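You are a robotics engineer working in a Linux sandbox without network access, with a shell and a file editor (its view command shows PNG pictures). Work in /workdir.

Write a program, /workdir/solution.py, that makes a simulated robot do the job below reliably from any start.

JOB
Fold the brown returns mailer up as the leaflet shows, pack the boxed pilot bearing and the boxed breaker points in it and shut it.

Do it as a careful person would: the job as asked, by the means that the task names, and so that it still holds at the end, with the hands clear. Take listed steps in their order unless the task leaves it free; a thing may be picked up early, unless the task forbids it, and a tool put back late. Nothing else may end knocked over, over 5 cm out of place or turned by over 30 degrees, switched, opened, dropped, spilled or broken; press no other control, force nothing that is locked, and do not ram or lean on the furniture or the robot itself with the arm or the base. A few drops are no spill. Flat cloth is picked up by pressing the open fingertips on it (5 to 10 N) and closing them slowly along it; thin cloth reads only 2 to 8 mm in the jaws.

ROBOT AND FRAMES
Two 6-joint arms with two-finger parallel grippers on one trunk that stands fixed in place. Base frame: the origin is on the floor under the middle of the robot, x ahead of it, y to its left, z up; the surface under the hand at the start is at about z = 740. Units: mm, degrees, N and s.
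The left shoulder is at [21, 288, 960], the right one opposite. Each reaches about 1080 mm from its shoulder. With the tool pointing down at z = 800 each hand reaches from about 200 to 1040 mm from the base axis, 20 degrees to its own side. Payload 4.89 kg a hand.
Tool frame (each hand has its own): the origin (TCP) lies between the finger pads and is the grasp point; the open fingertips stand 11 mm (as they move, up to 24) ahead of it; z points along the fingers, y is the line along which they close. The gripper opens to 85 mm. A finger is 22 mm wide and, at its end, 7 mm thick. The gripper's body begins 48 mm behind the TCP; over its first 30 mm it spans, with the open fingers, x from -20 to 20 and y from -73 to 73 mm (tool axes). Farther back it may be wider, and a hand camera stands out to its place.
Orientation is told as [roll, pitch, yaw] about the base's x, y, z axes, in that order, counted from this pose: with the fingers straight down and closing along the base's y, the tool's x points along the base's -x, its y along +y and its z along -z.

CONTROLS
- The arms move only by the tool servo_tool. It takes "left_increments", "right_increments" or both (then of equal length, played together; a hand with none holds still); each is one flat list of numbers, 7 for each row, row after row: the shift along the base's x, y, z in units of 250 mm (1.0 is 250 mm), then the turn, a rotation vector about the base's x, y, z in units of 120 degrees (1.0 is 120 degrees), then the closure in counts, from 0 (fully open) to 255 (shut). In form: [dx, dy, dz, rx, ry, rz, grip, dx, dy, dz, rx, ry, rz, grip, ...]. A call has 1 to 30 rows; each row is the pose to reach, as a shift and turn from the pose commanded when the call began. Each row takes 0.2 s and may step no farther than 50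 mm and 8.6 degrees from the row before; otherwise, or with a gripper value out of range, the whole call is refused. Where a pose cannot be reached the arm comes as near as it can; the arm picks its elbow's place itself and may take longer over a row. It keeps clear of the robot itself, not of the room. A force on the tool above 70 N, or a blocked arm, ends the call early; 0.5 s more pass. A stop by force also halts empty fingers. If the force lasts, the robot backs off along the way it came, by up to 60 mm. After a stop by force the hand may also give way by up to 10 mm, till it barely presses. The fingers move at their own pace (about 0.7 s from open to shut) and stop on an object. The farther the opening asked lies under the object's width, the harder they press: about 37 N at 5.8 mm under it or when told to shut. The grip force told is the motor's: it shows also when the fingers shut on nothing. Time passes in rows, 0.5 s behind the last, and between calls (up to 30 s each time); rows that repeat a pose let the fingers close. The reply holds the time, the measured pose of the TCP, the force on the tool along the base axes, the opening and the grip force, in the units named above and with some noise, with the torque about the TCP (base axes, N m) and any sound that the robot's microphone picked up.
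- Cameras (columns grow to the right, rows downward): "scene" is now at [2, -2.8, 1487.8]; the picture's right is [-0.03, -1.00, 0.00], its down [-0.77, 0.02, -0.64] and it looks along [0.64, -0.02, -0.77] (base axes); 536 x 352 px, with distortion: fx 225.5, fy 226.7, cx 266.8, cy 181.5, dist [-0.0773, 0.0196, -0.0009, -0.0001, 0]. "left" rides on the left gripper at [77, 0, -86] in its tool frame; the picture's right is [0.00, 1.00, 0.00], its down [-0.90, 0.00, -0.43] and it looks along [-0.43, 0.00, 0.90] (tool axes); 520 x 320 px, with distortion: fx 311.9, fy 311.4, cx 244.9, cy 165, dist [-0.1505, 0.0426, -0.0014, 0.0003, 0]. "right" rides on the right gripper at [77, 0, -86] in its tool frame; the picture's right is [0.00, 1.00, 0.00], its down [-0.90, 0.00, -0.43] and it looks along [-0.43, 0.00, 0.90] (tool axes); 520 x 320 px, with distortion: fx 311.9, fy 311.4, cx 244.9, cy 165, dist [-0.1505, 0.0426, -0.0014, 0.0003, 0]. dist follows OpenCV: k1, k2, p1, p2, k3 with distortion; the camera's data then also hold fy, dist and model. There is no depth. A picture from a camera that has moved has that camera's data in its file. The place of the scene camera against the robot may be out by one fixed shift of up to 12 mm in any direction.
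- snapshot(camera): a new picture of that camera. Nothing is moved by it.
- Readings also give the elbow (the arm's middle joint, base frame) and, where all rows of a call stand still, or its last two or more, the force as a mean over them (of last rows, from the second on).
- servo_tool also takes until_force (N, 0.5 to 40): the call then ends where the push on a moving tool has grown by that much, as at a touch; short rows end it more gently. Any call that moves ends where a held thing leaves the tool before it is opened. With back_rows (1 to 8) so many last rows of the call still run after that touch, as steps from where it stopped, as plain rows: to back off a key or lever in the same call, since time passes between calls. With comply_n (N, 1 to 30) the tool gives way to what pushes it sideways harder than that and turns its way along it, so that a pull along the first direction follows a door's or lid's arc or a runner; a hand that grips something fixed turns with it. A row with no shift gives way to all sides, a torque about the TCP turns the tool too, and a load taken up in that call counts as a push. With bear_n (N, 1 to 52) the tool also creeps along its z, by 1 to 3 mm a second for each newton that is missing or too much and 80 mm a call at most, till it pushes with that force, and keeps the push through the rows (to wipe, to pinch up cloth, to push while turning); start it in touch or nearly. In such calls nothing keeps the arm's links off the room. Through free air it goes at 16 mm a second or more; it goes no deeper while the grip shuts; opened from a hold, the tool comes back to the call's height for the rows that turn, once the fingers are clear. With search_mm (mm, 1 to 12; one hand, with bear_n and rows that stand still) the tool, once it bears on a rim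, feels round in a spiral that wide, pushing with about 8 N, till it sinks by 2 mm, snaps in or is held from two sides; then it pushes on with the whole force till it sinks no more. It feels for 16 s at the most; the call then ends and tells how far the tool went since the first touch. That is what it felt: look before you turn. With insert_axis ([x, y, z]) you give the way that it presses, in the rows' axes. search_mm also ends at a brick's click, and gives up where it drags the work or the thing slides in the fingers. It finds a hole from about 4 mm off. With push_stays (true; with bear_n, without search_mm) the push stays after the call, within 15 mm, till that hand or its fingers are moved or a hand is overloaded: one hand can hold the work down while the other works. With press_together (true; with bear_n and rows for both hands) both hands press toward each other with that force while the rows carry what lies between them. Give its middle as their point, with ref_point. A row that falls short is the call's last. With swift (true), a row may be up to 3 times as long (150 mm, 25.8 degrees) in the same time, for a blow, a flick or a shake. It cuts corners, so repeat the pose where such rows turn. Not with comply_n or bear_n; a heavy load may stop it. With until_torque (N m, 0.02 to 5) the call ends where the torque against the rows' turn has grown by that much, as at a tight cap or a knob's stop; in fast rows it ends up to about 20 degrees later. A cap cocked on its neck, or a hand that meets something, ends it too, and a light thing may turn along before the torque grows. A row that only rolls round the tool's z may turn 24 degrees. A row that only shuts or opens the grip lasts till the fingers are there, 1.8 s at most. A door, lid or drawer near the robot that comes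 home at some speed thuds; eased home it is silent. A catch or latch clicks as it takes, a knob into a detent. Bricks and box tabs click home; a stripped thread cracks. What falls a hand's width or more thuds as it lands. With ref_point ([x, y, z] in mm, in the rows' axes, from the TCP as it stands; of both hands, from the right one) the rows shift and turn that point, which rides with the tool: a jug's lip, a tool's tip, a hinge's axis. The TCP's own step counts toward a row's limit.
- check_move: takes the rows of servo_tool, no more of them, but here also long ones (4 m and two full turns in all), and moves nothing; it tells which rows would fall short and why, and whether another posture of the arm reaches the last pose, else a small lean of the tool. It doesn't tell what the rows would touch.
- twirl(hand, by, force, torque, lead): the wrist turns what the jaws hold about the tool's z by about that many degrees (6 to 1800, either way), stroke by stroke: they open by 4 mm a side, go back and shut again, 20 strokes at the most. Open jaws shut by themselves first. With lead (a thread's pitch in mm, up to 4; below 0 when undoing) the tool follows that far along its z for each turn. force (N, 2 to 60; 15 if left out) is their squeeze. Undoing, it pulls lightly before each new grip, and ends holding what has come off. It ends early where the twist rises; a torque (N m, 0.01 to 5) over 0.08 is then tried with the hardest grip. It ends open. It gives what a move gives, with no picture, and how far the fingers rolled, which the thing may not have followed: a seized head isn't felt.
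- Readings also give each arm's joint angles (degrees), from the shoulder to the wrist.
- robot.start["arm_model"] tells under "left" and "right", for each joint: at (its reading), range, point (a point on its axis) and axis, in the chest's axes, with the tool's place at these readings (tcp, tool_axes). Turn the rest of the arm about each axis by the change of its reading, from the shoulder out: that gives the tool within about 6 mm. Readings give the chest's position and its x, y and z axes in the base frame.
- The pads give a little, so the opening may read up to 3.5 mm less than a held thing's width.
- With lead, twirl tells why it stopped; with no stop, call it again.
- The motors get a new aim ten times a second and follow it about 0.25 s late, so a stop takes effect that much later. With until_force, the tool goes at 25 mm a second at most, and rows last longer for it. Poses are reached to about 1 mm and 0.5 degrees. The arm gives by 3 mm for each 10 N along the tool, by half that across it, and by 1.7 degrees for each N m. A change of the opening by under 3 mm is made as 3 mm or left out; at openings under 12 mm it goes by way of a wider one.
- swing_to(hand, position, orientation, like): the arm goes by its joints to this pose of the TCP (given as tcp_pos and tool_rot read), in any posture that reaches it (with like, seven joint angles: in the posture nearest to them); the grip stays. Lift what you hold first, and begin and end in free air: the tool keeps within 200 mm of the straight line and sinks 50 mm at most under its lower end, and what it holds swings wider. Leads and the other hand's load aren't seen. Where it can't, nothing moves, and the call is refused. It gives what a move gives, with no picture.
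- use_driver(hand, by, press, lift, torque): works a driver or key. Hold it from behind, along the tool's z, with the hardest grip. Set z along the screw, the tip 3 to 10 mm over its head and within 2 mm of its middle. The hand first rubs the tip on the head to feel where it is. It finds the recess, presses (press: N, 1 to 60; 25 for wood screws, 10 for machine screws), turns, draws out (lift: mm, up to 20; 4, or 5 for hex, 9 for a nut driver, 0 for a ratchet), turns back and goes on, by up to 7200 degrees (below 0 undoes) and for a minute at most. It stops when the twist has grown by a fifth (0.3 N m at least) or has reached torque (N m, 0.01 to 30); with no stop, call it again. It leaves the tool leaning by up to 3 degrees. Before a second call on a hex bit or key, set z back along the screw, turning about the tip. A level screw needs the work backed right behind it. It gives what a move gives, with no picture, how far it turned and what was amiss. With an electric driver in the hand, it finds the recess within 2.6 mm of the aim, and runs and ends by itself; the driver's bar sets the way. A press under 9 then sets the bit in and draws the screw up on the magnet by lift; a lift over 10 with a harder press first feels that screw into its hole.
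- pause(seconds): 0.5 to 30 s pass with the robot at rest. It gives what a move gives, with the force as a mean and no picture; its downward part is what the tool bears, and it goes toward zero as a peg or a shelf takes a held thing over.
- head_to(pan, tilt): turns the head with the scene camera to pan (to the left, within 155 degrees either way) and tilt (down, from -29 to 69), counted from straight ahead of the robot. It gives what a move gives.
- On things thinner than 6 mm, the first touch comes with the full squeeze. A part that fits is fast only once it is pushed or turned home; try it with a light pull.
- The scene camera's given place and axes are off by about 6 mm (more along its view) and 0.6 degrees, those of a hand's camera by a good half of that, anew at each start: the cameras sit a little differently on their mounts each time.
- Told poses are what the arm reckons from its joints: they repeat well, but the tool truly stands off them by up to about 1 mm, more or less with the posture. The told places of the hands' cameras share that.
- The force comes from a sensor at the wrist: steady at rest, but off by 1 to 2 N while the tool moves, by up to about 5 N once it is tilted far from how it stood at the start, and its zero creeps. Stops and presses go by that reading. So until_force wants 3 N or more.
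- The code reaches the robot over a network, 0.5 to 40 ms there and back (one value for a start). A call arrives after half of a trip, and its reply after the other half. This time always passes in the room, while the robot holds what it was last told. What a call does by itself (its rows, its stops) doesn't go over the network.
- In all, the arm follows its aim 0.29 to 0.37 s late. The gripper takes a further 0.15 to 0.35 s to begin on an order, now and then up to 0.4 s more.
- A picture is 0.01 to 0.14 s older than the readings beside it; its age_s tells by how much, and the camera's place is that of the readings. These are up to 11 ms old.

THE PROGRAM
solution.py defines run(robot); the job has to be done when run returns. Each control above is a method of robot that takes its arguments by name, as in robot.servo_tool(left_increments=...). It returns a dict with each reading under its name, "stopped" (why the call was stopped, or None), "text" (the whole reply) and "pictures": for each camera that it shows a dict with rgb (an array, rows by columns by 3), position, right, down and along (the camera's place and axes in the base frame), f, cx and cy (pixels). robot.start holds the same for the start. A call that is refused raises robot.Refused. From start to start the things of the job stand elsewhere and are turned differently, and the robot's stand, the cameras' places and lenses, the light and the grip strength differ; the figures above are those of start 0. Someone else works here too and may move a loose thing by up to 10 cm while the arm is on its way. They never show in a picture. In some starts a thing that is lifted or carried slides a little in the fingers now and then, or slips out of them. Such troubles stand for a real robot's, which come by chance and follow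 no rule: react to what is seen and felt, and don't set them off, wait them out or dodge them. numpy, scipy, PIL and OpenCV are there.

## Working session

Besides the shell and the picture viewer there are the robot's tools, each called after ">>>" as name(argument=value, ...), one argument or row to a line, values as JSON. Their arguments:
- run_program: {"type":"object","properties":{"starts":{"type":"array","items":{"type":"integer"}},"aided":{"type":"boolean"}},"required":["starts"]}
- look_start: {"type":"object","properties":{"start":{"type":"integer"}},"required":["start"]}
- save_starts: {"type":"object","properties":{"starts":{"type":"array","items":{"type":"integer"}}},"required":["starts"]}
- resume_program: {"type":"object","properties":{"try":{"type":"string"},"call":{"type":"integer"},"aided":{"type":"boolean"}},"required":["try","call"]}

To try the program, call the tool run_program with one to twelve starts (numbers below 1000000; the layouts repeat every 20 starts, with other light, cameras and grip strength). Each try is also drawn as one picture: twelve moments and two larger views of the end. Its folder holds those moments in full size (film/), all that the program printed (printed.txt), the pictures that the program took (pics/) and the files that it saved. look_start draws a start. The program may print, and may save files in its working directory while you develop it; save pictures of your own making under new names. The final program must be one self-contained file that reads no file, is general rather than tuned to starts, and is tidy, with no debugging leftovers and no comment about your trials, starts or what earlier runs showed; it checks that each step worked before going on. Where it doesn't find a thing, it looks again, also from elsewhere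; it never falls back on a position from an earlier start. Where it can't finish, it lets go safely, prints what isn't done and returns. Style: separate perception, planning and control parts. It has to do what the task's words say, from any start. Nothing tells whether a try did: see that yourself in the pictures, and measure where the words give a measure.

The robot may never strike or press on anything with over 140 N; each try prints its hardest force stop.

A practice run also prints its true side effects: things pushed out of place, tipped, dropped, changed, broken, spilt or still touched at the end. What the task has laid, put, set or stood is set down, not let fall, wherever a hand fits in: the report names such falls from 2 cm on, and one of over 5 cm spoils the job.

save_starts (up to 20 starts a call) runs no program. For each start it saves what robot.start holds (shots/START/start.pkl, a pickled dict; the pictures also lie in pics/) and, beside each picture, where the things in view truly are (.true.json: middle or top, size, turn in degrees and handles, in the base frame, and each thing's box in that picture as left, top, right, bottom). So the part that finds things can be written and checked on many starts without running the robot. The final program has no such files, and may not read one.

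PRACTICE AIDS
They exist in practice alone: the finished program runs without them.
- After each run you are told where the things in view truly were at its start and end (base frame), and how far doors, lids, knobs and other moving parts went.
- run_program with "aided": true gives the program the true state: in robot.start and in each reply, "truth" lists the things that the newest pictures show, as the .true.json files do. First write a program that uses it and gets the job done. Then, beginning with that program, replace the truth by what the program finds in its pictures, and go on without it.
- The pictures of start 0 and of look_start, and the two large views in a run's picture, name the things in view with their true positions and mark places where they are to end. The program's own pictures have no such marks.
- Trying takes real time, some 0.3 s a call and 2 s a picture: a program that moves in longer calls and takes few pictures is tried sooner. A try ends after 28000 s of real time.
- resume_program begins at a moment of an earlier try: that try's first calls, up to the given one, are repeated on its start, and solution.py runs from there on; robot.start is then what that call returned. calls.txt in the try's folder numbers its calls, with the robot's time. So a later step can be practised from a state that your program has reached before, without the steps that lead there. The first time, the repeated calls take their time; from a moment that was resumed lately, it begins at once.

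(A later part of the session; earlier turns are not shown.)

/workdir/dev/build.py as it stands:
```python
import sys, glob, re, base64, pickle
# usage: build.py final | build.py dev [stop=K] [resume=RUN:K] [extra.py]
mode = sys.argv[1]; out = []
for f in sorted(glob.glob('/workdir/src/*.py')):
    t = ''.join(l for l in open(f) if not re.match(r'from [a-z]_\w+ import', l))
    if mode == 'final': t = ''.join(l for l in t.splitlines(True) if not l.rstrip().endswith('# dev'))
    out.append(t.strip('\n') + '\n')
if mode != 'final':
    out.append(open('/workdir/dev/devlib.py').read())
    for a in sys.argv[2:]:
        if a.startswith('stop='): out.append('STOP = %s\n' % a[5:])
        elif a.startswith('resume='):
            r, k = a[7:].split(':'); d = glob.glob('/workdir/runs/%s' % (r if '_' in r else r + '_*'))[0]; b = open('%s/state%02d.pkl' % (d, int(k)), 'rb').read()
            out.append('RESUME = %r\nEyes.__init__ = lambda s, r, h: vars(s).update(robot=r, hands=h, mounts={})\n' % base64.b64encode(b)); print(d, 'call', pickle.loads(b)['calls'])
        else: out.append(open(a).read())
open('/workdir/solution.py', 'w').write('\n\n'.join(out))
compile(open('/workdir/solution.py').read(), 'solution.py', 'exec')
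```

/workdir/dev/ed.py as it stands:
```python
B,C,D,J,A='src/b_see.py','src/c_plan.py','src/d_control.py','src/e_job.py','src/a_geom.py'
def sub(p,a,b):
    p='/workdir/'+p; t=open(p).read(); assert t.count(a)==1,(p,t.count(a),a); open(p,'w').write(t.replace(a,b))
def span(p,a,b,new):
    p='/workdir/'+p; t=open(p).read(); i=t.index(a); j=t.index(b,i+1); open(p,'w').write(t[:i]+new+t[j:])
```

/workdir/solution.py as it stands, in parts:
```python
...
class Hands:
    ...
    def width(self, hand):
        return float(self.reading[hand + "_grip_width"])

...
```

```bash
cd /workdir && sed -n '800,1290p' solution.py
```

```text
    return tip_pose(mailer.folded({name: angle}).panel(name).at(*point, -CARD / 2), axes, LIFT_OPENING, y=far)


@dataclass(frozen=True)
class EdgeLift:
    """Raising a flat flap by the friction of one pad on its edge."""

    outward: np.ndarray
    beside: Pose
    bite: Pose
    lift: list
    release: list


def edge_lift(mailer, name, length, along, camera_side, top, bite):
    def pose(radius, angle):
        return edge_pose(mailer, name, (radius, along), angle, camera_side)

    rest = rest_angle(top)
    return EdgeLift(
        outward=mailer.folded({name: 0.0}).panel(name).axes[:, 0],
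        beside=pose(length + 9, 0).moved(-1.0 * EZ),
        bite=pose(length - bite, 0).moved(-0.5 * EZ),
        lift=[pose(length - bite, angle) for angle in sweep(0, top, 5)],
        release=[pose(length - bite * ramp(a, rest, top), a) for a in sweep(top, rest, 8)] + [pose(length + 8, rest)],
    )


def pin_pose(mailer, hand, point):
    """Open fingers on the flat card, one behind the other, the hand leaning to its own side."""
    away = SIDES[hand] * mailer.frame.axes[:, 1]
    axes = tool_axes(-EZ * cosd(22) - away * sind(22), away)
    return tip_pose(mailer.frame.at(*point, CARD), axes, 85.0, x=PAD_HALF)


def front_grip(mailer, hand, angle, opening=SHUT, slant=25.0):
    s = SIDES[hand]
    return grip_pose(mailer.folded({"front": angle}).panel("front"), (36, -s * 32), -s * slant, opening, -s)


def back_ear_grip(mailer, hand, wall, ear, opening=SHUT):
    s = SIDES[hand]
    panel = mailer.folded({"back": wall, hand + " back ear": ear}).panel(hand + " back ear")
    return grip_pose(panel, (22, -s * 32), -s * 52, opening, s)


def overfold_grip(mailer, hand, wall):
    """The ear grip while the back wall is folded past upright; near the floor the ear bends backward."""
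    bend = np.interp(wall, (135, 143.5, 148.5, 155, 160, 170), (0, 13, 24, 34, 41, 56))
    return back_ear_grip(mailer, hand, wall, -bend)


def side_axes(mailer, side, lean, swing=0.0):
    """The hand leaning out to one side and swung toward the lid, its camera toward the front."""
    forward, left, up = mailer.frame.axes.T
    away = SIDES[side] * left * cosd(swing) + forward * sind(swing)
    return tool_axes(-up * cosd(lean) - away * sind(lean), -forward)


def touch_pose(point, normal, axes):
    """The shut fingertips, in line with `point`, just touching a face that looks along `normal`."""
    reach = PAD_HALF * abs(axes[:, 0] @ normal) + PAD_THICK * abs(axes[:, 1] @ normal)
    return tip_pose(point + reach * normal, axes, SHUT)


def ear_pose(mailer, side, wall, angle):
    """The shut fingertips low on the outer face of an ear that is folded by `angle`."""
    end = 1 if wall == "back" else -1
    name = f"{side} {wall} ear"
    panel = mailer.folded({name: angle}).panel(name)
    point = panel.at(32, -SIDES[side] * end * 12, -CARD / 2)
    point[2] = max(point[2], mailer.frame.origin[2] + 15)
    lean = np.interp(angle, (40, 130), (55, 40))
    swing = np.interp(angle, (-40, 30, 140), (30, 5, -30) if wall == "back" else (-30, -5, 20))
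    return touch_pose(point, -panel.axes[:, 2], side_axes(mailer, side, lean, swing))


def ear_push(mailer, side, wall):
    """Poses that come down behind an ear, fold it nearly flat and leave it."""
    push = [ear_pose(mailer, side, wall, a) for a in np.linspace(-48 if wall == "back" else -20, 172, 18)]
    leave = [ear_pose(mailer, side, wall, a) for a in np.linspace(150, 62, 5)]
    return [push[0].backed(60)] + push, leave + [leave[-1].backed(60)]


def wall_nudge(mailer, side):
    """Poses that set the back wall upright from behind."""
    axes = side_axes(mailer, side, 60, 30)

    def pose(angle):
        panel = mailer.folded({"back": angle}).panel("back")
        return touch_pose(panel.at(42, SIDES[side] * 68, -CARD / 2), -panel.axes[:, 2], axes)

    return [pose(55).backed(70), pose(55), pose(97), pose(75), pose(75).backed(70)]


def side_pose(mailer, side, y, z, lean, opening=SHUT):
    """The tip of the inner finger at (y, z) from a side wall's crease; the jaws close across that wall."""
    s = SIDES[side]
    axes = side_axes(mailer, side, lean)
    return tip_pose(mailer.frame.at(-5, s * (HALF_WIDTH + y), z), axes, opening, y=-s * opening / 2)


def tipped(mailer, side, angle):
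    """The mailer rolled about the far edge of its floor, so that `side` comes off the table."""
    frame, s = mailer.frame, SIDES[side]
    edge, roll = frame.at(0, -s * HALF_WIDTH, 0), turn(frame.axes[:, 0], s * angle)
    return Mailer(Frame(edge + roll @ (frame.origin - edge), roll @ frame.axes), mailer.angles)


@dataclass(frozen=True)
class SideRoll:
    """Raising a side flap, rolling it over the ears and squeezing it into a double wall.

    A flat flap takes the paths from `beside` to `spread`; for one that is curled already, `gather` does instead.
    """

    beside: list
    under: list
    start: list
    over: list
    spread: list
    gather: list
    astride: list
    squeeze: list
    leave: list


def side_roll(mailer, side):
    def pose(y, z, lean=0.0, opening=SHUT):
        return side_pose(mailer, side, y, z, lean, opening)

    def raising(angle):
        lean = np.interp(angle, (20, 90), (50, 25))
        return pose(112 * cosd(angle) + 8 * sind(angle), 1.5 + 112 * sind(angle) - 8 * cosd(angle), lean)

    def bending(angle):
        lean = np.interp(angle, (0, 75), (25, 0))
        return pose(-3 - 38 * sind(angle) + 8 * cosd(angle), 64.5 + 38 * cosd(angle) + 8 * sind(angle), lean)

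    gather = [(120, 150, 60, 85), (75, 110, 60, 85), (5, 110, 60, 85), (-42, 118, 55, 85), (-45, 85, 35, 64)]
    spread = [(-36, 80, 0, w) for w in (*sweep(0, 66, 8), 66, 66)] + [(-36, 76, 10, 66), (-36, 70, 20, 60)]
    astride = [(-36, 66, 20, 50), (-36, 50, 12, 44), (-34, 32, 0, 38), (-25.5, 32, 0, 28), (-25.5, 13, 0, 28)]
    return SideRoll(
        beside=[pose(170, 80, 50), pose(150, 9, 50)],
        under=[pose(112, 9, 50)],
        start=[raising(25)],
        over=[raising(a) for a in sweep(25, 90, 7)] + [bending(a) for a in sweep(0, 75, 10)],
        spread=[pose(*values) for values in spread],
        gather=[pose(*values) for values in gather],
        astride=[pose(*values) for values in astride],
        squeeze=[pose(2.0 - w, 13, 0, w) for w in (24, 20, 16, 12)] + [pose(-8.4, 13, 0, 10).opened(SHUT)],
        leave=[pose(-15.4, 13, 0, 24)] * 3 + [pose(-15.4, 84, 0, 24)],
    )


def rim_pose(mailer, side, along):
    """The shut fingertips on top of a double wall."""
    return side_pose(mailer, side, -WALL_TOP / 2, WALL + CARD, 0).moved(along * mailer.frame.axes[:, 0])


def side_grip(mailer, hand, opening=SHUT):
    """Jaws astride the hand's own double wall, leaning to the front, clear of the wing."""
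    forward, _, up = mailer.frame.axes.T
    axes = tool_axes(-up * cosd(25) + forward * sind(25), -forward)
    return tip_pose(mailer.frame.at(-14, SIDES[hand] * (HALF_WIDTH - WALL_TOP / 2), 43), axes, 10.0).opened(opening)


def tuck_grip(mailer, hand, lid, tuck, opening=SHUT):
    """Jaws on the tuck flap, from its free edge."""
    return grip_pose(mailer.folded({"lid": lid, "tuck": tuck}).panel("tuck"), (24, 0), 0, opening, SIDES[hand])


def wing_pose(mailer, side, angle):
    """The shut fingertips on the outer face of a wing that is folded by `angle`."""
    name = side + " wing"
    panel = mailer.folded({name: angle}).panel(name)
    swing = np.interp(angle, (-30, 30, 130), (25, 0, -26))
    return touch_pose(panel.at(38, -SIDES[side] * 58, -CARD / 2), -panel.axes[:, 2], side_axes(mailer, side, 58, swing))


def wing_push(mailer, side, top=180.0):
    """Poses that come in behind a wing, fold it flat onto the lid and leave it."""
    push = [wing_pose(mailer, side, a) for a in np.linspace(-25, top, 18)]
    leave = [wing_pose(mailer, side, a) for a in np.linspace(160, 66, 5)]
    return [push[0].backed(50)] + push, leave + [leave[-1].backed(50)]


def ridge_pose(mailer, hand, lid, tuck, lean, opening, reach=None):
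    """Open jaws over the ridge between lid and tuck flap, leaning to the front by `lean`.

    The rear fingertip lies on the lid, `reach` from the ridge, or else where the other one meets the flap.
    """
    forward, left, up = mailer.frame.axes.T
    axes = tool_axes(-up * cosd(lean) + forward * sind(lean), SIDES[hand] * left)
    rear, front = lid - lean, lean + 180.0 - lid - tuck
    if reach is None:
        across = opening - CARD / 2 * (1 / cosd(rear) + 1 / cosd(front))
        reach = across / (sind(rear) / cosd(rear) + sind(front) / cosd(front)) / cosd(rear)
    panel = mailer.folded({"back": 90.0, "lid": lid}).panel("lid")
    spot = panel.at(LID - reach, -SIDES[hand] * 30, -CARD / 2)
    return tip_pose(spot, axes, opening, y=np.sign(axes[:, 1] @ forward) * opening / 2)


def rim_pin(mailer, hand):
    """The shut fingertips on the outer edge of the hand's own double wall, leaning out of the lid's way."""
    s = SIDES[hand]
    _, left, up = mailer.frame.axes.T
    axes = tool_axes(-up * cosd(28) - s * left * sind(28), s * left)
    return tip_pose(mailer.frame.at(-10, s * (HALF_WIDTH + CARD / 2), WALL + CARD), axes, SHUT, x=-4.0)


def lid_catch(mailer, hand):
    """Poses that begin behind the lid and push it forward, and those that then close in on its ridge."""
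    start = min(mailer.angle("lid") - 12, 20)
    push = [ridge_pose(mailer, hand, lid, 58, -30, 85, reach=25) for lid in np.linspace(start, 32, 3)]
    return push, [ridge_pose(mailer, hand, *values) for values in ((34, 58, -22, 70), (39, 80, -10, 62))]


def lid_steer(mailer, hand, extra):
    """Poses that pinch the tuck flap in, by `extra` degrees more than it needs, while it passes the rim."""
    course = [(44, 102, 4, 55), (49, 116, 13, 47), (54, 118, 18, 43), (59, 118, 22, 40), (65, 114, 26, 36)]
    return [ridge_pose(mailer, hand, lid, tuck + extra, lean, width - extra / 3) for lid, tuck, lean, width in course]


def lid_home(mailer, hand):
    """Poses that let the tuck flap go and press the lid down."""
    course = [(70, 100, 24), (80, 95, 12), (88, 90, 5), (93, 90, 5), (96, 90, 5)]
    return [ridge_pose(mailer, hand, *values, opening=60, reach=28) for values in course]


# --------------------------------------------------------------------------------------
# Poses on the parts
# --------------------------------------------------------------------------------------


def part_grip(box, hand):
    """Open jaws astride a part's width, the camera as nearly toward the robot as its shape allows."""
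    length, width, _ = box.size
    best = 180 - SIDES[hand] * 15
    heading = best + wrap(box.frame.yaw - best, 90 if length == width else 180)
    axes = tool_axes(-EZ, vec(cosd(heading), sind(heading), 0))
    return tip_pose(vec(*box.frame.origin[:2], TABLE + ITEM_TIP_HEIGHT), axes, width).opened(min(width + 30, 85.0))


def part_rest(mailer, side, width):
    """A held part on its lower edge in the half of the box across from `side`, to which the hand leans."""
    s = SIDES[side]
    offset, tilt = np.interp(width, (36, 52), (40, 26)), np.interp(width, (36, 52), (20, 14))
    edge = mailer.frame.at(0, -s * (offset - width / 2), CARD)
    return tip_pose(edge, side_axes(mailer, side, tilt), width, y=s * width / 2).backed(ITEM_TIP_HEIGHT).opened(SHUT)


def stowing_shift(mailer, box, alone=False):
    """The shift that takes a part in the box clear of the lid's flaps and, if it is `alone`, into one half."""
    x, y, _ = mailer.frame.local(box.corners).T
    side = np.sign(y.mean())
    far = (side * y).max()
    along = -28 - x.min() if x.min() < -39 else 0.0
    across = 62 - far if far > 71 or (alone and far < 50) else 0.0
    return mailer.frame.axes @ vec(along, side * across, 0)


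def part_top(mailer, box):
    """The shut fingertips on a part in the box, the hand leaning clear of the lid."""
    forward, _, up = mailer.frame.axes.T
    lean = np.interp(mailer.frame.local(box.frame.origin)[0], (-20, 20), (0, 14))
    axes = tool_axes(-up * cosd(lean) + forward * sind(lean), -forward)
    return tip_pose(box.frame.at(0, 0, box.size[2] / 2 + CARD), axes, SHUT)


# ======================================================================================
# Control: the two hands
# ======================================================================================


class Trouble(Exception):
    """A step did not go as planned."""


def expect(condition, complaint):
    if not condition:
        raise Trouble(complaint)


def rotation_between(a, b):
    """The turn from one pose to another, in degrees; the wrist cannot swing the camera round the far side."""
    short = Rotation.from_matrix(b.axes @ a.axes.T).as_rotvec(degrees=True)
    angle = np.linalg.norm(short)
    if angle > 130 and (turn(short, angle / 2) @ a.axes)[0, 0] > 0:
        return short * (1 - 360 / angle)
    return short


def blend(a, b, share):
    return Pose(
        a.position + (b.position - a.position) * share,
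        Rotation.from_rotvec(rotation_between(a, b) * share, degrees=True).as_matrix() @ a.axes,
        a.opening + (b.opening - a.opening) * share,
    )


def strides(a, b, step, twist):
    """How many strides of `step` millimetres and `twist` degrees it takes from one pose to another."""
    return max(np.linalg.norm(b.position - a.position) / step, np.linalg.norm(rotation_between(a, b)) / twist)


class Hands:
    """Plays tool paths.  `pose` is where each hand is meant to be, `aim` what the robot was last told."""

    ROWS_PER_CALL = 30

    def __init__(self, robot):
        self.robot = robot
        self.reading = robot.start
        self.pose = {hand: self.measured(hand) for hand in SIDES}
        self.aim = dict(self.pose)
        self.aim_in_doubt = set()
        self.clicks = 0

    def measured(self, hand):
        axes = Rotation.from_euler("xyz", self.reading[hand + "_tool_rot"], degrees=True).as_matrix() @ TOOL_DOWN
        return Pose(vec(*self.reading[hand + "_tcp_pos"]), axes, min(85.0, self.width(hand)))

    def width(self, hand):
        return float(self.reading[hand + "_grip_width"])

    def force(self, hand):
        return vec(*self.reading[hand + "_wrist_force"])

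    def move(self, paths, step=45.0, twist=8.0, settle=0, **options):
        """Take each hand through its poses, in step with the other; False if a touch ended the move."""
        rows = self._rows(paths, step, twist)
        rows += rows[-1:] * settle
        interruptions = 0
        while rows:
            batch = list(takewhile(self._short_turn, rows[: self.ROWS_PER_CALL]))
            stopped = self._play(batch, options)
            if not stopped:
                rows = rows[len(batch) :]
            elif "left the tool" in stopped and interruptions < 4:
                # Flaps that spring about between the jaws count as lost; real losses show in the checks.
                interruptions += 1
                done = int(re.search(r"row (\d+)", stopped).group(1)) - 1
                rest = rows[max(done, 0) :]
                rows = self._rows({hand: [row[hand] for row in rest] for hand in paths}, step, twist)
            elif "until_force" in options and "force" in stopped:
                return False
            else:
                raise Trouble(f"a move was cut short ({stopped})")
        return True

    def _rows(self, paths, step, twist):
        rows, last = [], {hand: self.pose[hand] for hand in paths}
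        for index in range(max(len(path) for path in paths.values())):
            goal = {hand: path[min(index, len(path) - 1)] for hand, path in paths.items()}
            count = int(np.ceil(max(1, *[strides(last[hand], goal[hand], step, twist) for hand in paths])))
            rows += [{h: blend(last[h], goal[h], (k + 1) / count) for h in paths} for k in range(count)]
            last = goal
        return rows

    def _play(self, rows, options):
        moving, rested = list(rows[0]), len(rows) > 1 and rows[-1] is rows[-2]
        held = {hand: self.pose[hand] for hand in SIDES if hand not in moving and self.aim[hand] is not self.pose[hand]}
        rows = [{**held, **row} for row in rows]
        increments = {hand + "_increments": self._increments(hand, [row[hand] for row in rows]) for hand in rows[0]}
        self.reading = self.robot.servo_tool(**increments, **options)
        self.pose.update(rows[-1])
        self.aim.update(rows[-1])
        self.clicks += "click" in str(self.reading.get("heard"))
        stopped = self.reading["stopped"]
        astray = any(np.linalg.norm(self.measured(hand).position - self.pose[hand].position) > 24 for hand in moving)
        short = astray or "out of reach" in self.reading["text"]
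        if stopped or short:
            self._read_aim(SIDES if stopped else moving)
            self.pose.update({hand: self.aim[hand] for hand in moving})
            self.aim_in_doubt.update(moving if "until_force" in options else ())
        elif rested:
            # After a touch a hand may stand off its aim; that shows only once it rests in free air.
            at_ease = {hand for hand in self.aim_in_doubt if np.linalg.norm(self.force(hand)) < 3}
            self._read_aim(at_ease)
            self.aim_in_doubt -= at_ease
        return stopped or ("out of reach" if short else None)

    def _read_aim(self, hands):
        self.aim.update({hand: self.measured(hand).opened(self.pose[hand].opening) for hand in hands})

    def _short_turn(self, row):
        return all(np.linalg.norm(rotation_between(self.aim[hand], pose)) < 170 for hand, pose in row.items())

    def _increments(self, hand, poses):
        start, numbers = self.aim[hand], []
        for pose in poses:
            rotation = Rotation.from_matrix(pose.axes @ start.axes.T).as_rotvec(degrees=True)
            closure = int(round(np.clip(255 * (1 - pose.opening / 85.0), 0, 255)))
            numbers += [*map(float, (pose.position - start.position) / 250), *map(float, rotation / 120), closure]
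        return numbers

    def go(self, hand, *poses, **options):
        return self.move({hand: list(poses)}, **options)

    def jaws(self, opening, *hands):
        self.move({hand: [self.pose[hand].opened(opening)] for hand in hands}, settle=1)

    def wait(self, seconds):
        """Hold still: a crease takes its set with time."""
        self.reading = self.robot.pause(seconds=seconds)

    def feel(self, hand, pose, force):
        """Go slowly toward a pose until the hand meets something; True if it got there."""
        return self.go(hand, pose, step=5.0, until_force=force)

    def enter(self, hand, pose):
        """Go to a pose among things, through what should be free air."""
        expect(self.feel(hand, pose, 7.0), "something was in the way")


# ======================================================================================
# The job, step by step
# ======================================================================================

ATTEMPTS = 4
DOUBLE_WALL = 9.4  # what the jaws read on a rolled side
EDGE_STIFFNESS = 1.4  # N for each mm that a pad bites on a flap's edge


class Job:
    """The state of the job and its steps.

    `mailer` is the mailer as last seen.  `holder` is the hand on its front wall, which grips it as at `held`.
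    `cargo` gives, for a hand that carries a part, the pose in which it took the part and the part's width.
    """

    def __init__(self, robot):
        self.hands = Hands(robot)
        self.eyes = Eyes(robot, self.hands)
        self.mailer = Mailer(Frame.flat(600, 0, TABLE, 0))
        self.springy = set()
        self.holder = self.held = self.table = None
        self.boxes, self.cargo, self.taken_half = {}, {}, None
        self.failures = 0

    def steps(self):
        return [
            ("find the mailer and the parts", self.survey),
            ("make room", self.make_room),
            ("raise the front wall", self.raise_front),
            ("raise the back wall", self.raise_back),
            ("fold the left ears in", lambda: self.fold_ears("left")),
            ("fold the right ears in", lambda: self.fold_ears("right")),
            ("roll the right side in", lambda: self.roll_side("right")),
            ("roll the left side in", lambda: self.roll_side("left")),
            *[(f"pack the {part.name}", lambda part=part: self.pack(part)) for part in PARTS],
            ("fold the right wing in", lambda: self.fold_wing("right")),
            ("fold the left wing in", lambda: self.fold_wing("left")),
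            ("tuck the lid in", self.shut_lid),
        ]

    def run(self):
        steps = self.steps()
        for index, (name, step) in enumerate(steps):
            if not self.attempt(name, step):
                self.withdraw("left", "right")
                print("Not done:", "; ".join(name for name, _ in steps[index:]))
                return
        print("The mailer is folded, packed and shut.")

    def attempt(self, name, step):
        for self.failures in range(ATTEMPTS):
            try:
                if self.failures and self.table:
                    self.look(*self.free)
                step()
                return True
            except (Trouble, self.hands.robot.Refused) as trouble:
                print(f"Could not {name}: {trouble}")
                self.withdraw(*self.free)
        return False

    @property
    def free(self):
        return [hand for hand in SIDES if hand != self.holder]

    # ---- looking -----------------------------------------------------------------------

    def look(self, *cameras, shapes=()):
        """Bring the mailer up to date from the scene camera and these; `shapes` are others that it may have."""
        pictures = self.eyes.take("scene", *cameras)
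        found = locate_mailer(self.mailer, pictures, sorted(self.springy), shapes)
        if found is None:
            self.withdraw(*self.free)
            pictures = self.eyes.take("scene", *self.free)
```

```bash
cd /workdir && python3 - <<'E'
import sys
sys.path.insert(0,'dev')
from ed import *
sub(J,'''the pose in which it took the part and the part's width.
    """''','''the pose in which it took the part and the part's width.
    `taken_half` is the half of the box in which the part packed last lies.
    """''')
E
python3 dev/build.py final && python3 -c "import ast;ast.parse(open('solution.py').read())" && grep -nE "# dev|truth|open\(|pickle|checkpoint|Counted|log\(|st\(self" solution.py | grep -v "np.log" ; awk 'length>120' solution.py; sed -n '1545,1620p' solution.py
```

```text
1722:        rest = part_rest(self.mailer, side, width)
1727:        rest = part_rest(self.mailer, side, width)

        def plan():
            return edge_lift(self.mailer, ear, EAR, -25, 1, 75, 9)

        self.hold("right", 80)
        self.carry(stations(self.table)[1])
        hands.go("left", plan().beside.moved(110 * EZ), settle=1)
        self.look("left", shapes=self.sprung(ear, 60))
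        if self.mailer.angle(ear) < 25:
            self.lift_edge("left", plan(), 9.5 + 1.5 * self.failures)
            self.note({ear: 35})
        mailer = self.mailer
        closing = [back_ear_grip(mailer, "left", 0, *values) for values in ((52, 40), (56, 26), (60, 10))]
        hands.go("left", hands.pose["left"].backed(15), closing[0].backed(45))
        hands.go("left", closing[0].backed(15), closing[1].backed(6), closing[2], step=8)
        hands.jaws(SHUT, "left")
        expect(self.gripping("left"), "the back ear was missed")
        hands.go("left", *[back_ear_grip(mailer, "left", a, 60 * (1 - ramp(a, 10, 90))) for a in sweep(0, 96, 6)])
        self.note({"back": 96, ear: 0})
        self.bend_front(60)
        self.let_go()
        hands.go("right", hands.pose["right"].moved(vec(0, -130, 30)), watch_pose(mailer, "right"))
        expect(self.gripping("left"), "the back ear slipped out")

    def fold_ears(self, side):
        hands = self.hands
        self.hold(OTHER[side], 75)
        self.carry(stations(self.table)[2])
        self.watch(side)
        for wall in ("back", "front"):
            push, leave = ear_push(self.mailer, side, wall)
            hands.go(side, push[0].moved(vec(0, SIDES[side] * 40, 40)), push[0])
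            hands.go(side, *push[1:], step=14, settle=6)
            hands.go(side, *leave, step=25)
            self.note({f"{side} {wall} ear": 86}, springy=False)
        self.nudge_back(side)
        pictures = self.watch(side, bearing=REAR_CORNER)
        for ear in (side + " back ear", side + " front ear"):
            expect(best_shape(self.mailer, bends(ear, (20, 0, -25)), pictures).angle(ear) > 50, f"the {ear} sticks out")

    def nudge_back(self, hand):
        """Nudge the back wall upright: its ears stand too high for the side flaps while it leans."""
        hands, nudge = self.hands, wall_nudge(self.mailer, hand)
        hands.go(hand, nudge[0].moved(vec(0, SIDES[hand] * 30, 30)), *nudge[:2])
        hands.go(hand, nudge[2], step=8, settle=1)
        hands.go(hand, *nudge[3:], step=20)
        self.note({"back": 92})
        hands.go(hand, hands.pose[hand].moved(vec(0, SIDES[hand] * 20, 90)))

    def roll_side(self, side):
        hands, clicks = self.hands, self.hands.clicks
        if self.holder != OTHER[side] or self.failures:
            self.hold(OTHER[side], 90)
            self.watch(side, shapes=side_shapes(side) if self.failures else ())
        if self.mailer.angle("back") < 85:
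            self.nudge_back(side)
            self.watch(side, bearing=REAR_CORNER)
        if not self.locked(side):
            self.double_side(side)
        for along in (0, -22, 15):
            rim = rim_pose(self.mailer, side, along)
            hands.go(side, rim.moved(14 * EZ), settle=2)
            hands.go(side, rim.moved(-11 * EZ), step=4, settle=2)
            hands.go(side, rim.moved(14 * EZ))
            if hands.clicks > clicks:
                break
        hands.go(side, rim.moved(70 * EZ), rim.moved(vec(-40, SIDES[side] * 50, 130)))
        if hands.clicks == clicks:
            self.watch(side, shapes=side_shapes(side))
            expect(self.locked(side), "the tabs did not catch")
        walls = ("front", "back", *[f"{side} {name}" for name in ("front ear", "back ear", "outer", "top", "inner")])
        self.note(dict.fromkeys(walls, 90), springy=False)

    def double_side(self, side):
        """Roll a side flap over the ears and squeeze it double."""
        hands, roll = self.hands, side_roll(self.mailer, side)
```

```bash
cd /workdir && cp solution.py dev/final_079.py && rm -rf dev/src_078 && cp -r src dev/src_079 && md5sum solution.py
```

```text
2204af3037529c8618a41d8c6e6b3e3d  solution.py
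```

>>> run_program(
  starts=[200,201,202,203,204,205,206,207,208,209,210,211],
)

```text
start 200: the program ran to its end; ended at 181 s after 131 calls; force stops 0; side effects: none; picture: runs/079_start200/film.png
truly, at the start (base frame, mm): brown returns mailer middle [596.0, -83.0, 741.0], turned -93.0 degrees; boxed pilot bearing middle [670.0, 227.0, 749.0], turned -128.0 degrees; brown returns mailer inside top [600.0, -83.0, 743.0], turned -93.0 degrees; boxed breaker points middle [590.0, -372.0, 749.0], turned -87.0 degrees; brown returns mailer left inner wall middle [606.0, 106.0, 741.0], turned to -0.0 degrees (shut 90.0, open 0.0); brown returns mailer left wall top middle [604.0, 72.0, 741.0], turned to -0.0 degrees (shut 90.0, open 0.0); brown returns mailer right inner wall middle [586.0, -271.0, 741.0], turned to -0.0 degrees (shut 90.0, open 0.0); brown returns mailer right wall top middle [587.0, -237.0, 741.0], turned to -0.0 degrees (shut 90.0, open 0.0); brown returns mailer left outer wall middle [602.0, 37.0, 741.0], turned to -0.0 degrees (shut 90.0, open 0.0); brown returns mailer left back ear middle [683.0, 20.0, 741.0], turned to 0.0 degrees (shut 90.0, open 0.0); brown returns mailer right outer wall middle [589.0, -203.0, 741.0], turned to -0.0 degrees (shut 90.0, open 0.0); brown returns mailer left lid wing middle [765.0, 8.0, 741.0], turned to 0.0 degrees (shut 90.0, open 0.0); brown returns mailer right front ear middle [508.0, -186.0, 741.0], turned to -0.0 degrees (shut 90.0, open 0.0); brown returns mailer right back ear middle [671.0, -194.0, 741.0], turned to 0.0 degrees (shut 90.0, open 0.0); brown returns mailer left front ear middle [520.0, 29.0, 741.0], turned to -0.0 degrees (shut 90.0, open 0.0);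 brown returns mailer right lid wing middle [754.0, -191.0, 741.0], turned to 0.0 degrees (shut 90.0, open 0.0)
truly, at the end (base frame, mm): brown returns mailer middle [587.0, 0.0, 741.0], turned -88.0 degrees; boxed pilot bearing middle [681.0, 305.0, 749.0], turned -128.0 degrees; brown returns mailer inside top [591.0, 1.0, 743.0], turned -88.0 degrees; boxed breaker points middle [590.0, -435.0, 749.0], turned -87.0 degrees; brown returns mailer left lid wing middle [641.0, 102.0, 854.0], turned to 1.0 degrees (shut 90.0, open 0.0); brown returns mailer right lid wing middle [648.0, -98.0, 854.0], turned to 0.0 degrees (shut 90.0, open 0.0); brown returns mailer tuck flap middle [648.0, 3.0, 932.0], turned to -0.0 degrees (shut 90.0, open 0.0); brown returns mailer left front ear middle [511.0, 105.0, 763.0], turned to 0.3 degrees (shut 90.0, open 0.0); brown returns mailer right front ear middle [519.0, -110.0, 763.0], turned to 0.1 degrees (shut 90.0, open 0.0); brown returns mailer lid middle [645.0, 2.0, 854.0], turned to 0.8 degrees (shut 90.0, open 0.0); brown returns mailer left wall top middle [582.0, 155.0, 742.0], turned to 0.8 degrees (shut 90.0, open 0.0); brown returns mailer left inner wall middle [581.0, 189.0, 743.0], turned to 0.6 degrees (shut 90.0, open 0.0); brown returns mailer left outer wall middle [583.0, 120.0, 742.0], turned to 0.2 degrees (shut 90.0, open 0.0); brown returns mailer left back ear middle [640.0, 110.0, 771.0], turned to -9.2 degrees (shut 90.0, open 0.0); brown returns mailer right wall top middle [593.0, -154.0, 742.0], turned to 0.2 degrees (shut 90.0, open 0.0); brown returns mailer front wall middle [514.0, -2.0, 764.0], turned to 45.5 degrees (shut 90.0, open 0.0)
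truly, parts that move: brown returns mailer left inner wall turns from 90 (shut) to 0 (open) degrees: -0 at the start, -0 to 0.6 on the way, 0.6 at the end; brown returns mailer left wall top turns from 90 (shut) to 0 (open) degrees: -0 at the start, -0 to 5.3 on the way, 0.8 at the end; brown returns mailer right inner wall turns from 90 (shut) to 0 (open) degrees: -0 at the start, -0 to 0.1 on the way, 0.1 at the end; brown returns mailer right wall top turns from 90 (shut) to 0 (open) degrees: -0 at the start, -0 to 0.4 on the way, 0.2 at the end; brown returns mailer left outer wall turns from 90 (shut) to 0 (open) degrees: -0 at the start, -0 to 4.8 on the way, 0.2 at the end; brown returns mailer left back ear turns from 90 (shut) to 0 (open) degrees: 0 at the start, -50.4 to 74.1 on the way, -9.2 at the end; brown returns mailer right outer wall turns from 90 (shut) to 0 (open) degrees: -0 at the start, -0.4 to 0.4 on the way, 0 at the end; brown returns mailer left lid wing turns from 90 (shut) to 0 (open) degrees: 0 at the start, 0 to 1 on the way, 1 at the end
Could not fold the left ears in: the mailer had to be sought
Could not fold the left ears in: the mailer had to be sought
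Could not fold the left ears in: the mailer had to be sought
Could not fold the left ears in: the mailer had to be sought
Not done: fold the left ears in; fold the right ears in; roll the right side in; roll the left side in; pack the boxed breaker points; pack the boxed pilot bearing; fold the right wing in; fold the left wing in; tuck the lid in

start 201: the program ran to its end; ended at 490 s after 284 calls; force stops 0; side effects: none; picture: runs/079_start201/film.png
truly, at the start (base frame, mm): brown returns mailer middle [582.0, 0.0, 741.0], turned -61.0 degrees; boxed pilot bearing middle [547.0, 309.0, 749.0], turned 120.0 degrees; brown returns mailer inside top [586.0, 2.0, 743.0], turned -61.0 degrees; boxed breaker points middle [640.0, -365.0, 749.0], turned -54.0 degrees; brown returns mailer left lid wing middle [676.0, 168.0, 741.0], turned to 0.0 degrees (shut 90.0, open 0.0); brown returns mailer right inner wall middle [675.0, -165.0, 741.0], turned to -0.0 degrees (shut 90.0, open 0.0); brown returns mailer right wall top middle [658.0, -135.0, 741.0], turned to -0.0 degrees (shut 90.0, open 0.0); brown returns mailer right front ear middle [564.0, -134.0, 741.0], turned to -0.0 degrees (shut 90.0, open 0.0); brown returns mailer left back ear middle [601.0, 134.0, 741.0], turned to 0.0 degrees (shut 90.0, open 0.0); brown returns mailer right outer wall middle [641.0, -105.0, 741.0], turned to -0.0 degrees (shut 90.0, open 0.0); brown returns mailer left inner wall middle [490.0, 165.0, 741.0], turned to -0.0 degrees (shut 90.0, open 0.0); brown returns mailer left wall top middle [506.0, 135.0, 741.0], turned to -0.0 degrees (shut 90.0, open 0.0); brown returns mailer left outer wall middle [523.0, 105.0, 741.0], turned to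 -0.0 degrees (shut 90.0, open 0.0); brown returns mailer tuck flap middle [793.0, 119.0, 741.0], turned to -0.0 degrees (shut 90.0, open 0.0); brown returns mailer lid middle [726.0, 81.0, 741.0], turned to -0.0 degrees (shut 90.0, open 0.0); brown returns mailer right back ear middle [706.0, -54.0, 741.0], turned to 0.0 degrees (shut 90.0, open 0.0)
truly, at the end (base frame, mm): brown returns mailer right wall top middle [572.0, -83.0, 804.0], turned to 91.9 degrees (shut 90.0, open 0.0); brown returns mailer left wall top middle [577.0, 87.0, 804.0], turned to 92.3 degrees (shut 90.0, open 0.0); brown returns mailer right lid wing middle [574.0, -75.0, 779.0], turned to 91.0 degrees (shut 90.0, open 0.0); brown returns mailer left lid wing middle [578.0, 78.0, 779.0], turned to 92.7 degrees (shut 90.0, open 0.0); brown returns mailer right outer wall middle [572.0, -87.0, 773.0], turned to 89.6 degrees (shut 90.0, open 0.0); brown returns mailer left outer wall middle [577.0, 90.0, 773.0], turned to 89.6 degrees (shut 90.0, open 0.0); brown returns mailer right inner wall middle [572.0, -80.0, 774.0], turned to 87.4 degrees (shut 90.0, open 0.0); brown returns mailer left inner wall middle [576.0, 83.0, 774.0], turned to 87.0 degrees (shut 90.0, open 0.0); brown returns mailer lid middle [575.0, 2.0, 802.0], turned to 91.5 degrees (shut 90.0, open 0.0); brown returns mailer back wall middle [625.0, 0.0, 773.0], turned to 91.1 degrees (shut 90.0, open 0.0); brown returns mailer front wall middle [522.0, 3.0, 773.0], turned to 89.2 degrees (shut 90.0, open 0.0); mailer leaflet middle [949.0, -96.0, 873.0], turned -92.0 degrees
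truly, parts that move: brown returns mailer left lid wing turns from 90 (shut) to 0 (open) degrees: 0 at the start, 0 to 169.2 on the way, 92.7 at the end; brown returns mailer right inner wall turns from 90 (shut) to 0 (open) degrees: -0 at the start, -0 to 108.7 on the way, 87.4 at the end; brown returns mailer right wall top turns from 90 (shut) to 0 (open) degrees: -0 at the start, -0 to 98.3 on the way, 91.9 at the end; brown returns mailer right front ear turns from 90 (shut) to 0 (open) degrees: -0 at the start, -0 to 171.2 on the way, 89.4 at the end; brown returns mailer left back ear turns from 90 (shut) to 0 (open) degrees: 0 at the start, -49.9 to 164.4 on the way, 89.4 at the end; brown returns mailer right outer wall turns from 90 (shut) to 0 (open) degrees: -0 at the start, -0 to 90.4 on the way, 89.6 at the end; brown returns mailer left inner wall turns from 90 (shut) to 0 (open) degrees: -0 at the start, -0 to 109.1 on the way, 87 at the end; brown returns mailer left wall top turns from 90 (shut) to 0 (open) degrees: -0 at the start, -0 to 98.2 on the way, 92.3 at the end
The mailer is folded, packed and shut.

start 202: the program ran to its end; ended at 511 s after 305 calls; force stops 0; side effects: none; picture: runs/079_start202/film.png
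truly, at the start (base frame, mm): brown returns mailer middle [512.0, -37.0, 741.0], turned -109.0 degrees; boxed pilot bearing middle [618.0, 335.0, 749.0], turned 164.0 degrees; brown returns mailer inside top [515.0, -38.0, 743.0], turned -109.0 degrees; boxed breaker points middle [566.0, -342.0, 749.0], turned -112.0 degrees; brown returns mailer right back ear middle [554.0, -165.0, 741.0], turned to 0.0 degrees (shut 90.0, open 0.0); brown returns mailer right inner wall middle [451.0, -215.0, 741.0], turned to -0.0 degrees (shut 90.0, open 0.0); brown returns mailer right wall top middle [462.0, -183.0, 741.0], turned to -0.0 degrees (shut 90.0, open 0.0); brown returns mailer right lid wing middle [635.0, -185.0, 741.0], turned to 0.0 degrees (shut 90.0, open 0.0); brown returns mailer right outer wall middle [473.0, -150.0, 741.0], turned to -0.0 degrees (shut 90.0, open 0.0); brown returns mailer back wall middle [590.0, -64.0, 741.0], turned to -0.0 degrees (shut 90.0, open 0.0); brown returns mailer right front ear middle [400.0, -112.0, 741.0], turned to -0.0 degrees (shut 90.0, open 0.0); brown returns mailer lid middle [667.0, -90.0, 741.0], turned to -0.0 degrees (shut 90.0, open 0.0); brown returns mailer left inner wall middle [573.0, 142.0, 741.0], turned to -0.0 degrees (shut 90.0, open 0.0); brown returns mailer tuck flap middle [741.0, -115.0, 741.0], turned to -0.0 degrees (shut 90.0, open 0.0); brown returns mailer left wall top middle [562.0, 110.0, 741.0], turned to -0.0 degrees (shut 90.0, open 0.0); brown returns mailer front wall middle [433.0, -10.0, 741.0], turned to 0.0 degrees (shut 90.0, open 0.0)
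truly, at the end (base frame, mm): brown returns mailer right wall top middle [578.0, -84.0, 804.0], turned to 92.4 degrees (shut 90.0, open 0.0); brown returns mailer left wall top middle [579.0, 87.0, 804.0], turned to 92.5 degrees (shut 90.0, open 0.0); brown returns mailer right lid wing middle [580.0, -75.0, 779.0], turned to 90.3 degrees (shut 90.0, open 0.0); brown returns mailer left lid wing middle [581.0, 78.0, 779.0], turned to 90.1 degrees (shut 90.0, open 0.0); brown returns mailer right outer wall middle [578.0, -87.0, 773.0], turned to 89.6 degrees (shut 90.0, open 0.0); brown returns mailer left outer wall middle [579.0, 90.0, 773.0], turned to 89.6 degrees (shut 90.0, open 0.0); brown returns mailer right inner wall middle [578.0, -80.0, 774.0], turned to 87.0 degrees (shut 90.0, open 0.0); brown returns mailer left inner wall middle [579.0, 83.0, 774.0], turned to 86.8 degrees (shut 90.0, open 0.0); brown returns mailer lid middle [579.0, 2.0, 802.0], turned to 91.5 degrees (shut 90.0, open 0.0); brown returns mailer back wall middle [630.0, 1.0, 773.0], turned to 91.1 degrees (shut 90.0, open 0.0); brown returns mailer front wall middle [527.0, 2.0, 773.0], turned to 89.3 degrees (shut 90.0, open 0.0); mailer leaflet middle [967.0, -118.0, 873.0], turned -81.0 degrees
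truly, parts that move: brown returns mailer right back ear turns from 90 (shut) to 0 (open) degrees: 0 at the start, -53.9 to 162.4 on the way, 89.4 at the end; brown returns mailer right inner wall turns from 90 (shut) to 0 (open) degrees: -0 at the start, -0 to 106.1 on the way, 87 at the end; brown returns mailer right wall top turns from 90 (shut) to 0 (open) degrees: -0 at the start, -0 to 99 on the way, 92.4 at the end; brown returns mailer right lid wing turns from 90 (shut) to 0 (open) degrees: 0 at the start, 0 to 168.6 on the way, 90.3 at the end; brown returns mailer right outer wall turns from 90 (shut) to 0 (open) degrees: -0 at the start, -0.6 to 90.4 on the way, 89.6 at the end; brown returns mailer back wall turns from 90 (shut) to 0 (open) degrees: -0 at the start, -0 to 154.9 on the way, 91.1 at the end; brown returns mailer right front ear turns from 90 (shut) to 0 (open) degrees: -0 at the start, -0 to 170.7 on the way, 89.4 at the end; brown returns mailer lid turns from 90 (shut) to 0 (open) degrees: -0 at the start, -31.6 to 91.5 on the way, 91.5 at the end
Could not make room: the part slipped out
The mailer is folded, packed and shut.

start 203: the program ran to its end; ended at 483 s after 282 calls; force stops 0; side effects: none; picture: runs/079_start203/film.png
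truly, at the start (base frame, mm): brown returns mailer middle [626.0, 154.0, 741.0], turned -73.0 degrees; boxed pilot bearing middle [664.0, 433.0, 749.0], turned -121.0 degrees; brown returns mailer inside top [630.0, 155.0, 743.0], turned -73.0 degrees; boxed breaker points middle [645.0, -235.0, 749.0], turned 106.0 degrees; brown returns mailer left inner wall middle [571.0, 334.0, 741.0], turned to -0.0 degrees (shut 90.0, open 0.0); brown returns mailer right inner wall middle [681.0, -27.0, 741.0], turned to -0.0 degrees (shut 90.0, open 0.0); brown returns mailer left wall top middle [581.0, 302.0, 741.0], turned to -0.0 degrees (shut 90.0, open 0.0); brown returns mailer right wall top middle [671.0, 6.0, 741.0], turned to -0.0 degrees (shut 90.0, open 0.0); brown returns mailer left outer wall middle [591.0, 269.0, 741.0], turned to -0.0 degrees (shut 90.0, open 0.0); brown returns mailer right front ear middle [579.0, 27.0, 741.0], turned to -0.0 degrees (shut 90.0, open 0.0); brown returns mailer right outer wall middle [661.0, 39.0, 741.0], turned to -0.0 degrees (shut 90.0, open 0.0); brown returns mailer left back ear middle [673.0, 281.0, 741.0], turned to 0.0 degrees (shut 90.0, open 0.0); brown returns mailer left front ear middle [517.0, 233.0, 741.0], turned to -0.0 degrees (shut 90.0, open 0.0); brown returns mailer right back ear middle [735.0, 75.0, 741.0], turned to 0.0 degrees (shut 90.0, open 0.0); brown returns mailer left lid wing middle [754.0, 298.0, 741.0], turned to 0.0 degrees (shut 90.0, open 0.0); brown returns mailer front wall middle [547.0, 130.0, 741.0], turned to 0.0 degrees (shut 90.0, open 0.0)
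truly, at the end (base frame, mm): brown returns mailer left wall top middle [580.0, 88.0, 804.0], turned to 92.4 degrees (shut 90.0, open 0.0); brown returns mailer right wall top middle [574.0, -83.0, 804.0], turned to 92.0 degrees (shut 90.0, open 0.0); brown returns mailer left lid wing middle [581.0, 79.0, 779.0], turned to 90.5 degrees (shut 90.0, open 0.0); brown returns mailer right lid wing middle [576.0, -74.0, 779.0], turned to 91.4 degrees (shut 90.0, open 0.0); brown returns mailer left outer wall middle [580.0, 91.0, 773.0], turned to 89.6 degrees (shut 90.0, open 0.0); brown returns mailer right outer wall middle [574.0, -86.0, 773.0], turned to 89.6 degrees (shut 90.0, open 0.0); brown returns mailer left inner wall middle [579.0, 84.0, 774.0], turned to 86.9 degrees (shut 90.0, open 0.0); brown returns mailer right inner wall middle [574.0, -79.0, 774.0], turned to 87.3 degrees (shut 90.0, open 0.0); brown returns mailer lid middle [577.0, 3.0, 802.0], turned to 91.5 degrees (shut 90.0, open 0.0); brown returns mailer back wall middle [628.0, 1.0, 773.0], turned to 91.1 degrees (shut 90.0, open 0.0); brown returns mailer front wall middle [525.0, 4.0, 773.0], turned to 89.2 degrees (shut 90.0, open 0.0); mailer leaflet middle [1055.0, 26.0, 873.0], turned -80.0 degrees
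truly, parts that move: brown returns mailer left inner wall turns from 90 (shut) to 0 (open) degrees: -0 at the start, -0.1 to 109.1 on the way, 86.9 at the end; brown returns mailer right inner wall turns from 90 (shut) to 0 (open) degrees: -0 at the start, -0.3 to 109.2 on the way, 87.3 at the end; brown returns mailer left wall top turns from 90 (shut) to 0 (open) degrees: -0 at the start, -0 to 98.1 on the way, 92.4 at the end; brown returns mailer right wall top turns from 90 (shut) to 0 (open) degrees: -0 at the start, -0 to 99 on the way, 92 at the end; brown returns mailer left outer wall turns from 90 (shut) to 0 (open) degrees: -0 at the start, -0 to 90.4 on the way, 89.6 at the end; brown returns mailer right front ear turns from 90 (shut) to 0 (open) degrees: -0 at the start, -0 to 170.4 on the way, 89.4 at the end; brown returns mailer right outer wall turns from 90 (shut) to 0 (open) degrees: -0 at the start, -0.5 to 90.4 on the way, 89.6 at the end; brown returns mailer left back ear turns from 90 (shut) to 0 (open) degrees: 0 at the start, -56 to 165.3 on the way, 89.4 at the end
The mailer is folded, packed and shut.

start 204: the program ran to its end; ended at 470 s after 280 calls; force stops 0; side effects: none; picture: runs/079_start204/film.png
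truly, at the start (base frame, mm): brown returns mailer middle [509.0, 32.0, 741.0], turned -74.0 degrees; boxed pilot bearing middle [605.0, 362.0, 749.0], turned 39.0 degrees; brown returns mailer inside top [513.0, 33.0, 743.0], turned -74.0 degrees; boxed breaker points middle [637.0, -256.0, 749.0], turned 147.0 degrees; brown returns mailer right inner wall middle [562.0, -150.0, 741.0], turned to -0.0 degrees (shut 90.0, open 0.0); brown returns mailer right wall top middle [552.0, -117.0, 741.0], turned to -0.0 degrees (shut 90.0, open 0.0); brown returns mailer right outer wall middle [542.0, -83.0, 741.0], turned to -0.0 degrees (shut 90.0, open 0.0); brown returns mailer right front ear middle [461.0, -94.0, 741.0], turned to -0.0 degrees (shut 90.0, open 0.0); brown returns mailer left lid wing middle [639.0, 174.0, 741.0], turned to 0.0 degrees (shut 90.0, open 0.0); brown returns mailer left back ear middle [558.0, 158.0, 741.0], turned to 0.0 degrees (shut 90.0, open 0.0); brown returns mailer right back ear middle [617.0, -49.0, 741.0], turned to 0.0 degrees (shut 90.0, open 0.0); brown returns mailer left inner wall middle [457.0, 213.0, 741.0], turned to -0.0 degrees (shut 90.0, open 0.0); brown returns mailer left wall top middle [466.0, 181.0, 741.0], turned to -0.0 degrees (shut 90.0, open 0.0); brown returns mailer left outer wall middle [476.0, 147.0, 741.0], turned to -0.0 degrees (shut 90.0, open 0.0); brown returns mailer front wall middle [430.0, 9.0, 741.0], turned to 0.0 degrees (shut 90.0, open 0.0); brown returns mailer right lid wing middle [695.0, -19.0, 741.0], turned to 0.0 degrees (shut 90.0, open 0.0)
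truly, at the end (base frame, mm): brown returns mailer left wall top middle [569.0, 91.0, 804.0], turned to 91.6 degrees (shut 90.0, open 0.0); brown returns mailer right wall top middle [576.0, -80.0, 804.0], turned to 91.9 degrees (shut 90.0, open 0.0); brown returns mailer left lid wing middle [571.0, 82.0, 779.0], turned to 89.9 degrees (shut 90.0, open 0.0); brown returns mailer right lid wing middle [577.0, -72.0, 779.0], turned to 89.0 degrees (shut 90.0, open 0.0); brown returns mailer left outer wall middle [569.0, 94.0, 773.0], turned to 89.6 degrees (shut 90.0, open 0.0); brown returns mailer right outer wall middle [576.0, -83.0, 773.0], turned to 89.6 degrees (shut 90.0, open 0.0); brown returns mailer left inner wall middle [569.0, 87.0, 774.0], turned to 87.8 degrees (shut 90.0, open 0.0); brown returns mailer right inner wall middle [576.0, -76.0, 774.0], turned to 87.5 degrees (shut 90.0, open 0.0); brown returns mailer lid middle [573.0, 5.0, 802.0], turned to 91.5 degrees (shut 90.0, open 0.0); brown returns mailer back wall middle [623.0, 7.0, 773.0], turned to 91.2 degrees (shut 90.0, open 0.0); brown returns mailer front wall middle [521.0, 3.0, 773.0], turned to 89.2 degrees (shut 90.0, open 0.0); mailer leaflet middle [970.0, -105.0, 873.0], turned -88.0 degrees
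truly, parts that move: brown returns mailer right inner wall turns from 90 (shut) to 0 (open) degrees: -0 at the start, -0 to 108.7 on the way, 87.5 at the end; brown returns mailer right wall top turns from 90 (shut) to 0 (open) degrees: -0 at the start, -0 to 98.8 on the way, 91.9 at the end; brown returns mailer right outer wall turns from 90 (shut) to 0 (open) degrees: -0 at the start, -0.9 to 90.4 on the way, 89.6 at the end; brown returns mailer right front ear turns from 90 (shut) to 0 (open) degrees: -0 at the start, -0 to 168.3 on the way, 89.4 at the end; brown returns mailer left lid wing turns from 90 (shut) to 0 (open) degrees: 0 at the start, 0 to 168.4 on the way, 89.9 at the end; brown returns mailer left back ear turns from 90 (shut) to 0 (open) degrees: 0 at the start, -49.9 to 158.6 on the way, 89.4 at the end; brown returns mailer right back ear turns from 90 (shut) to 0 (open) degrees: 0 at the start, -51.5 to 164.2 on the way, 89.4 at the end; brown returns mailer left inner wall turns from 90 (shut) to 0 (open) degrees: -0 at the start, -0 to 108.9 on the way, 87.8 at the end
The mailer is folded, packed and shut.

start 205: the program ran to its end; ended at 486 s after 281 calls; force stops 0; side effects: none; picture: runs/079_start205/film.png
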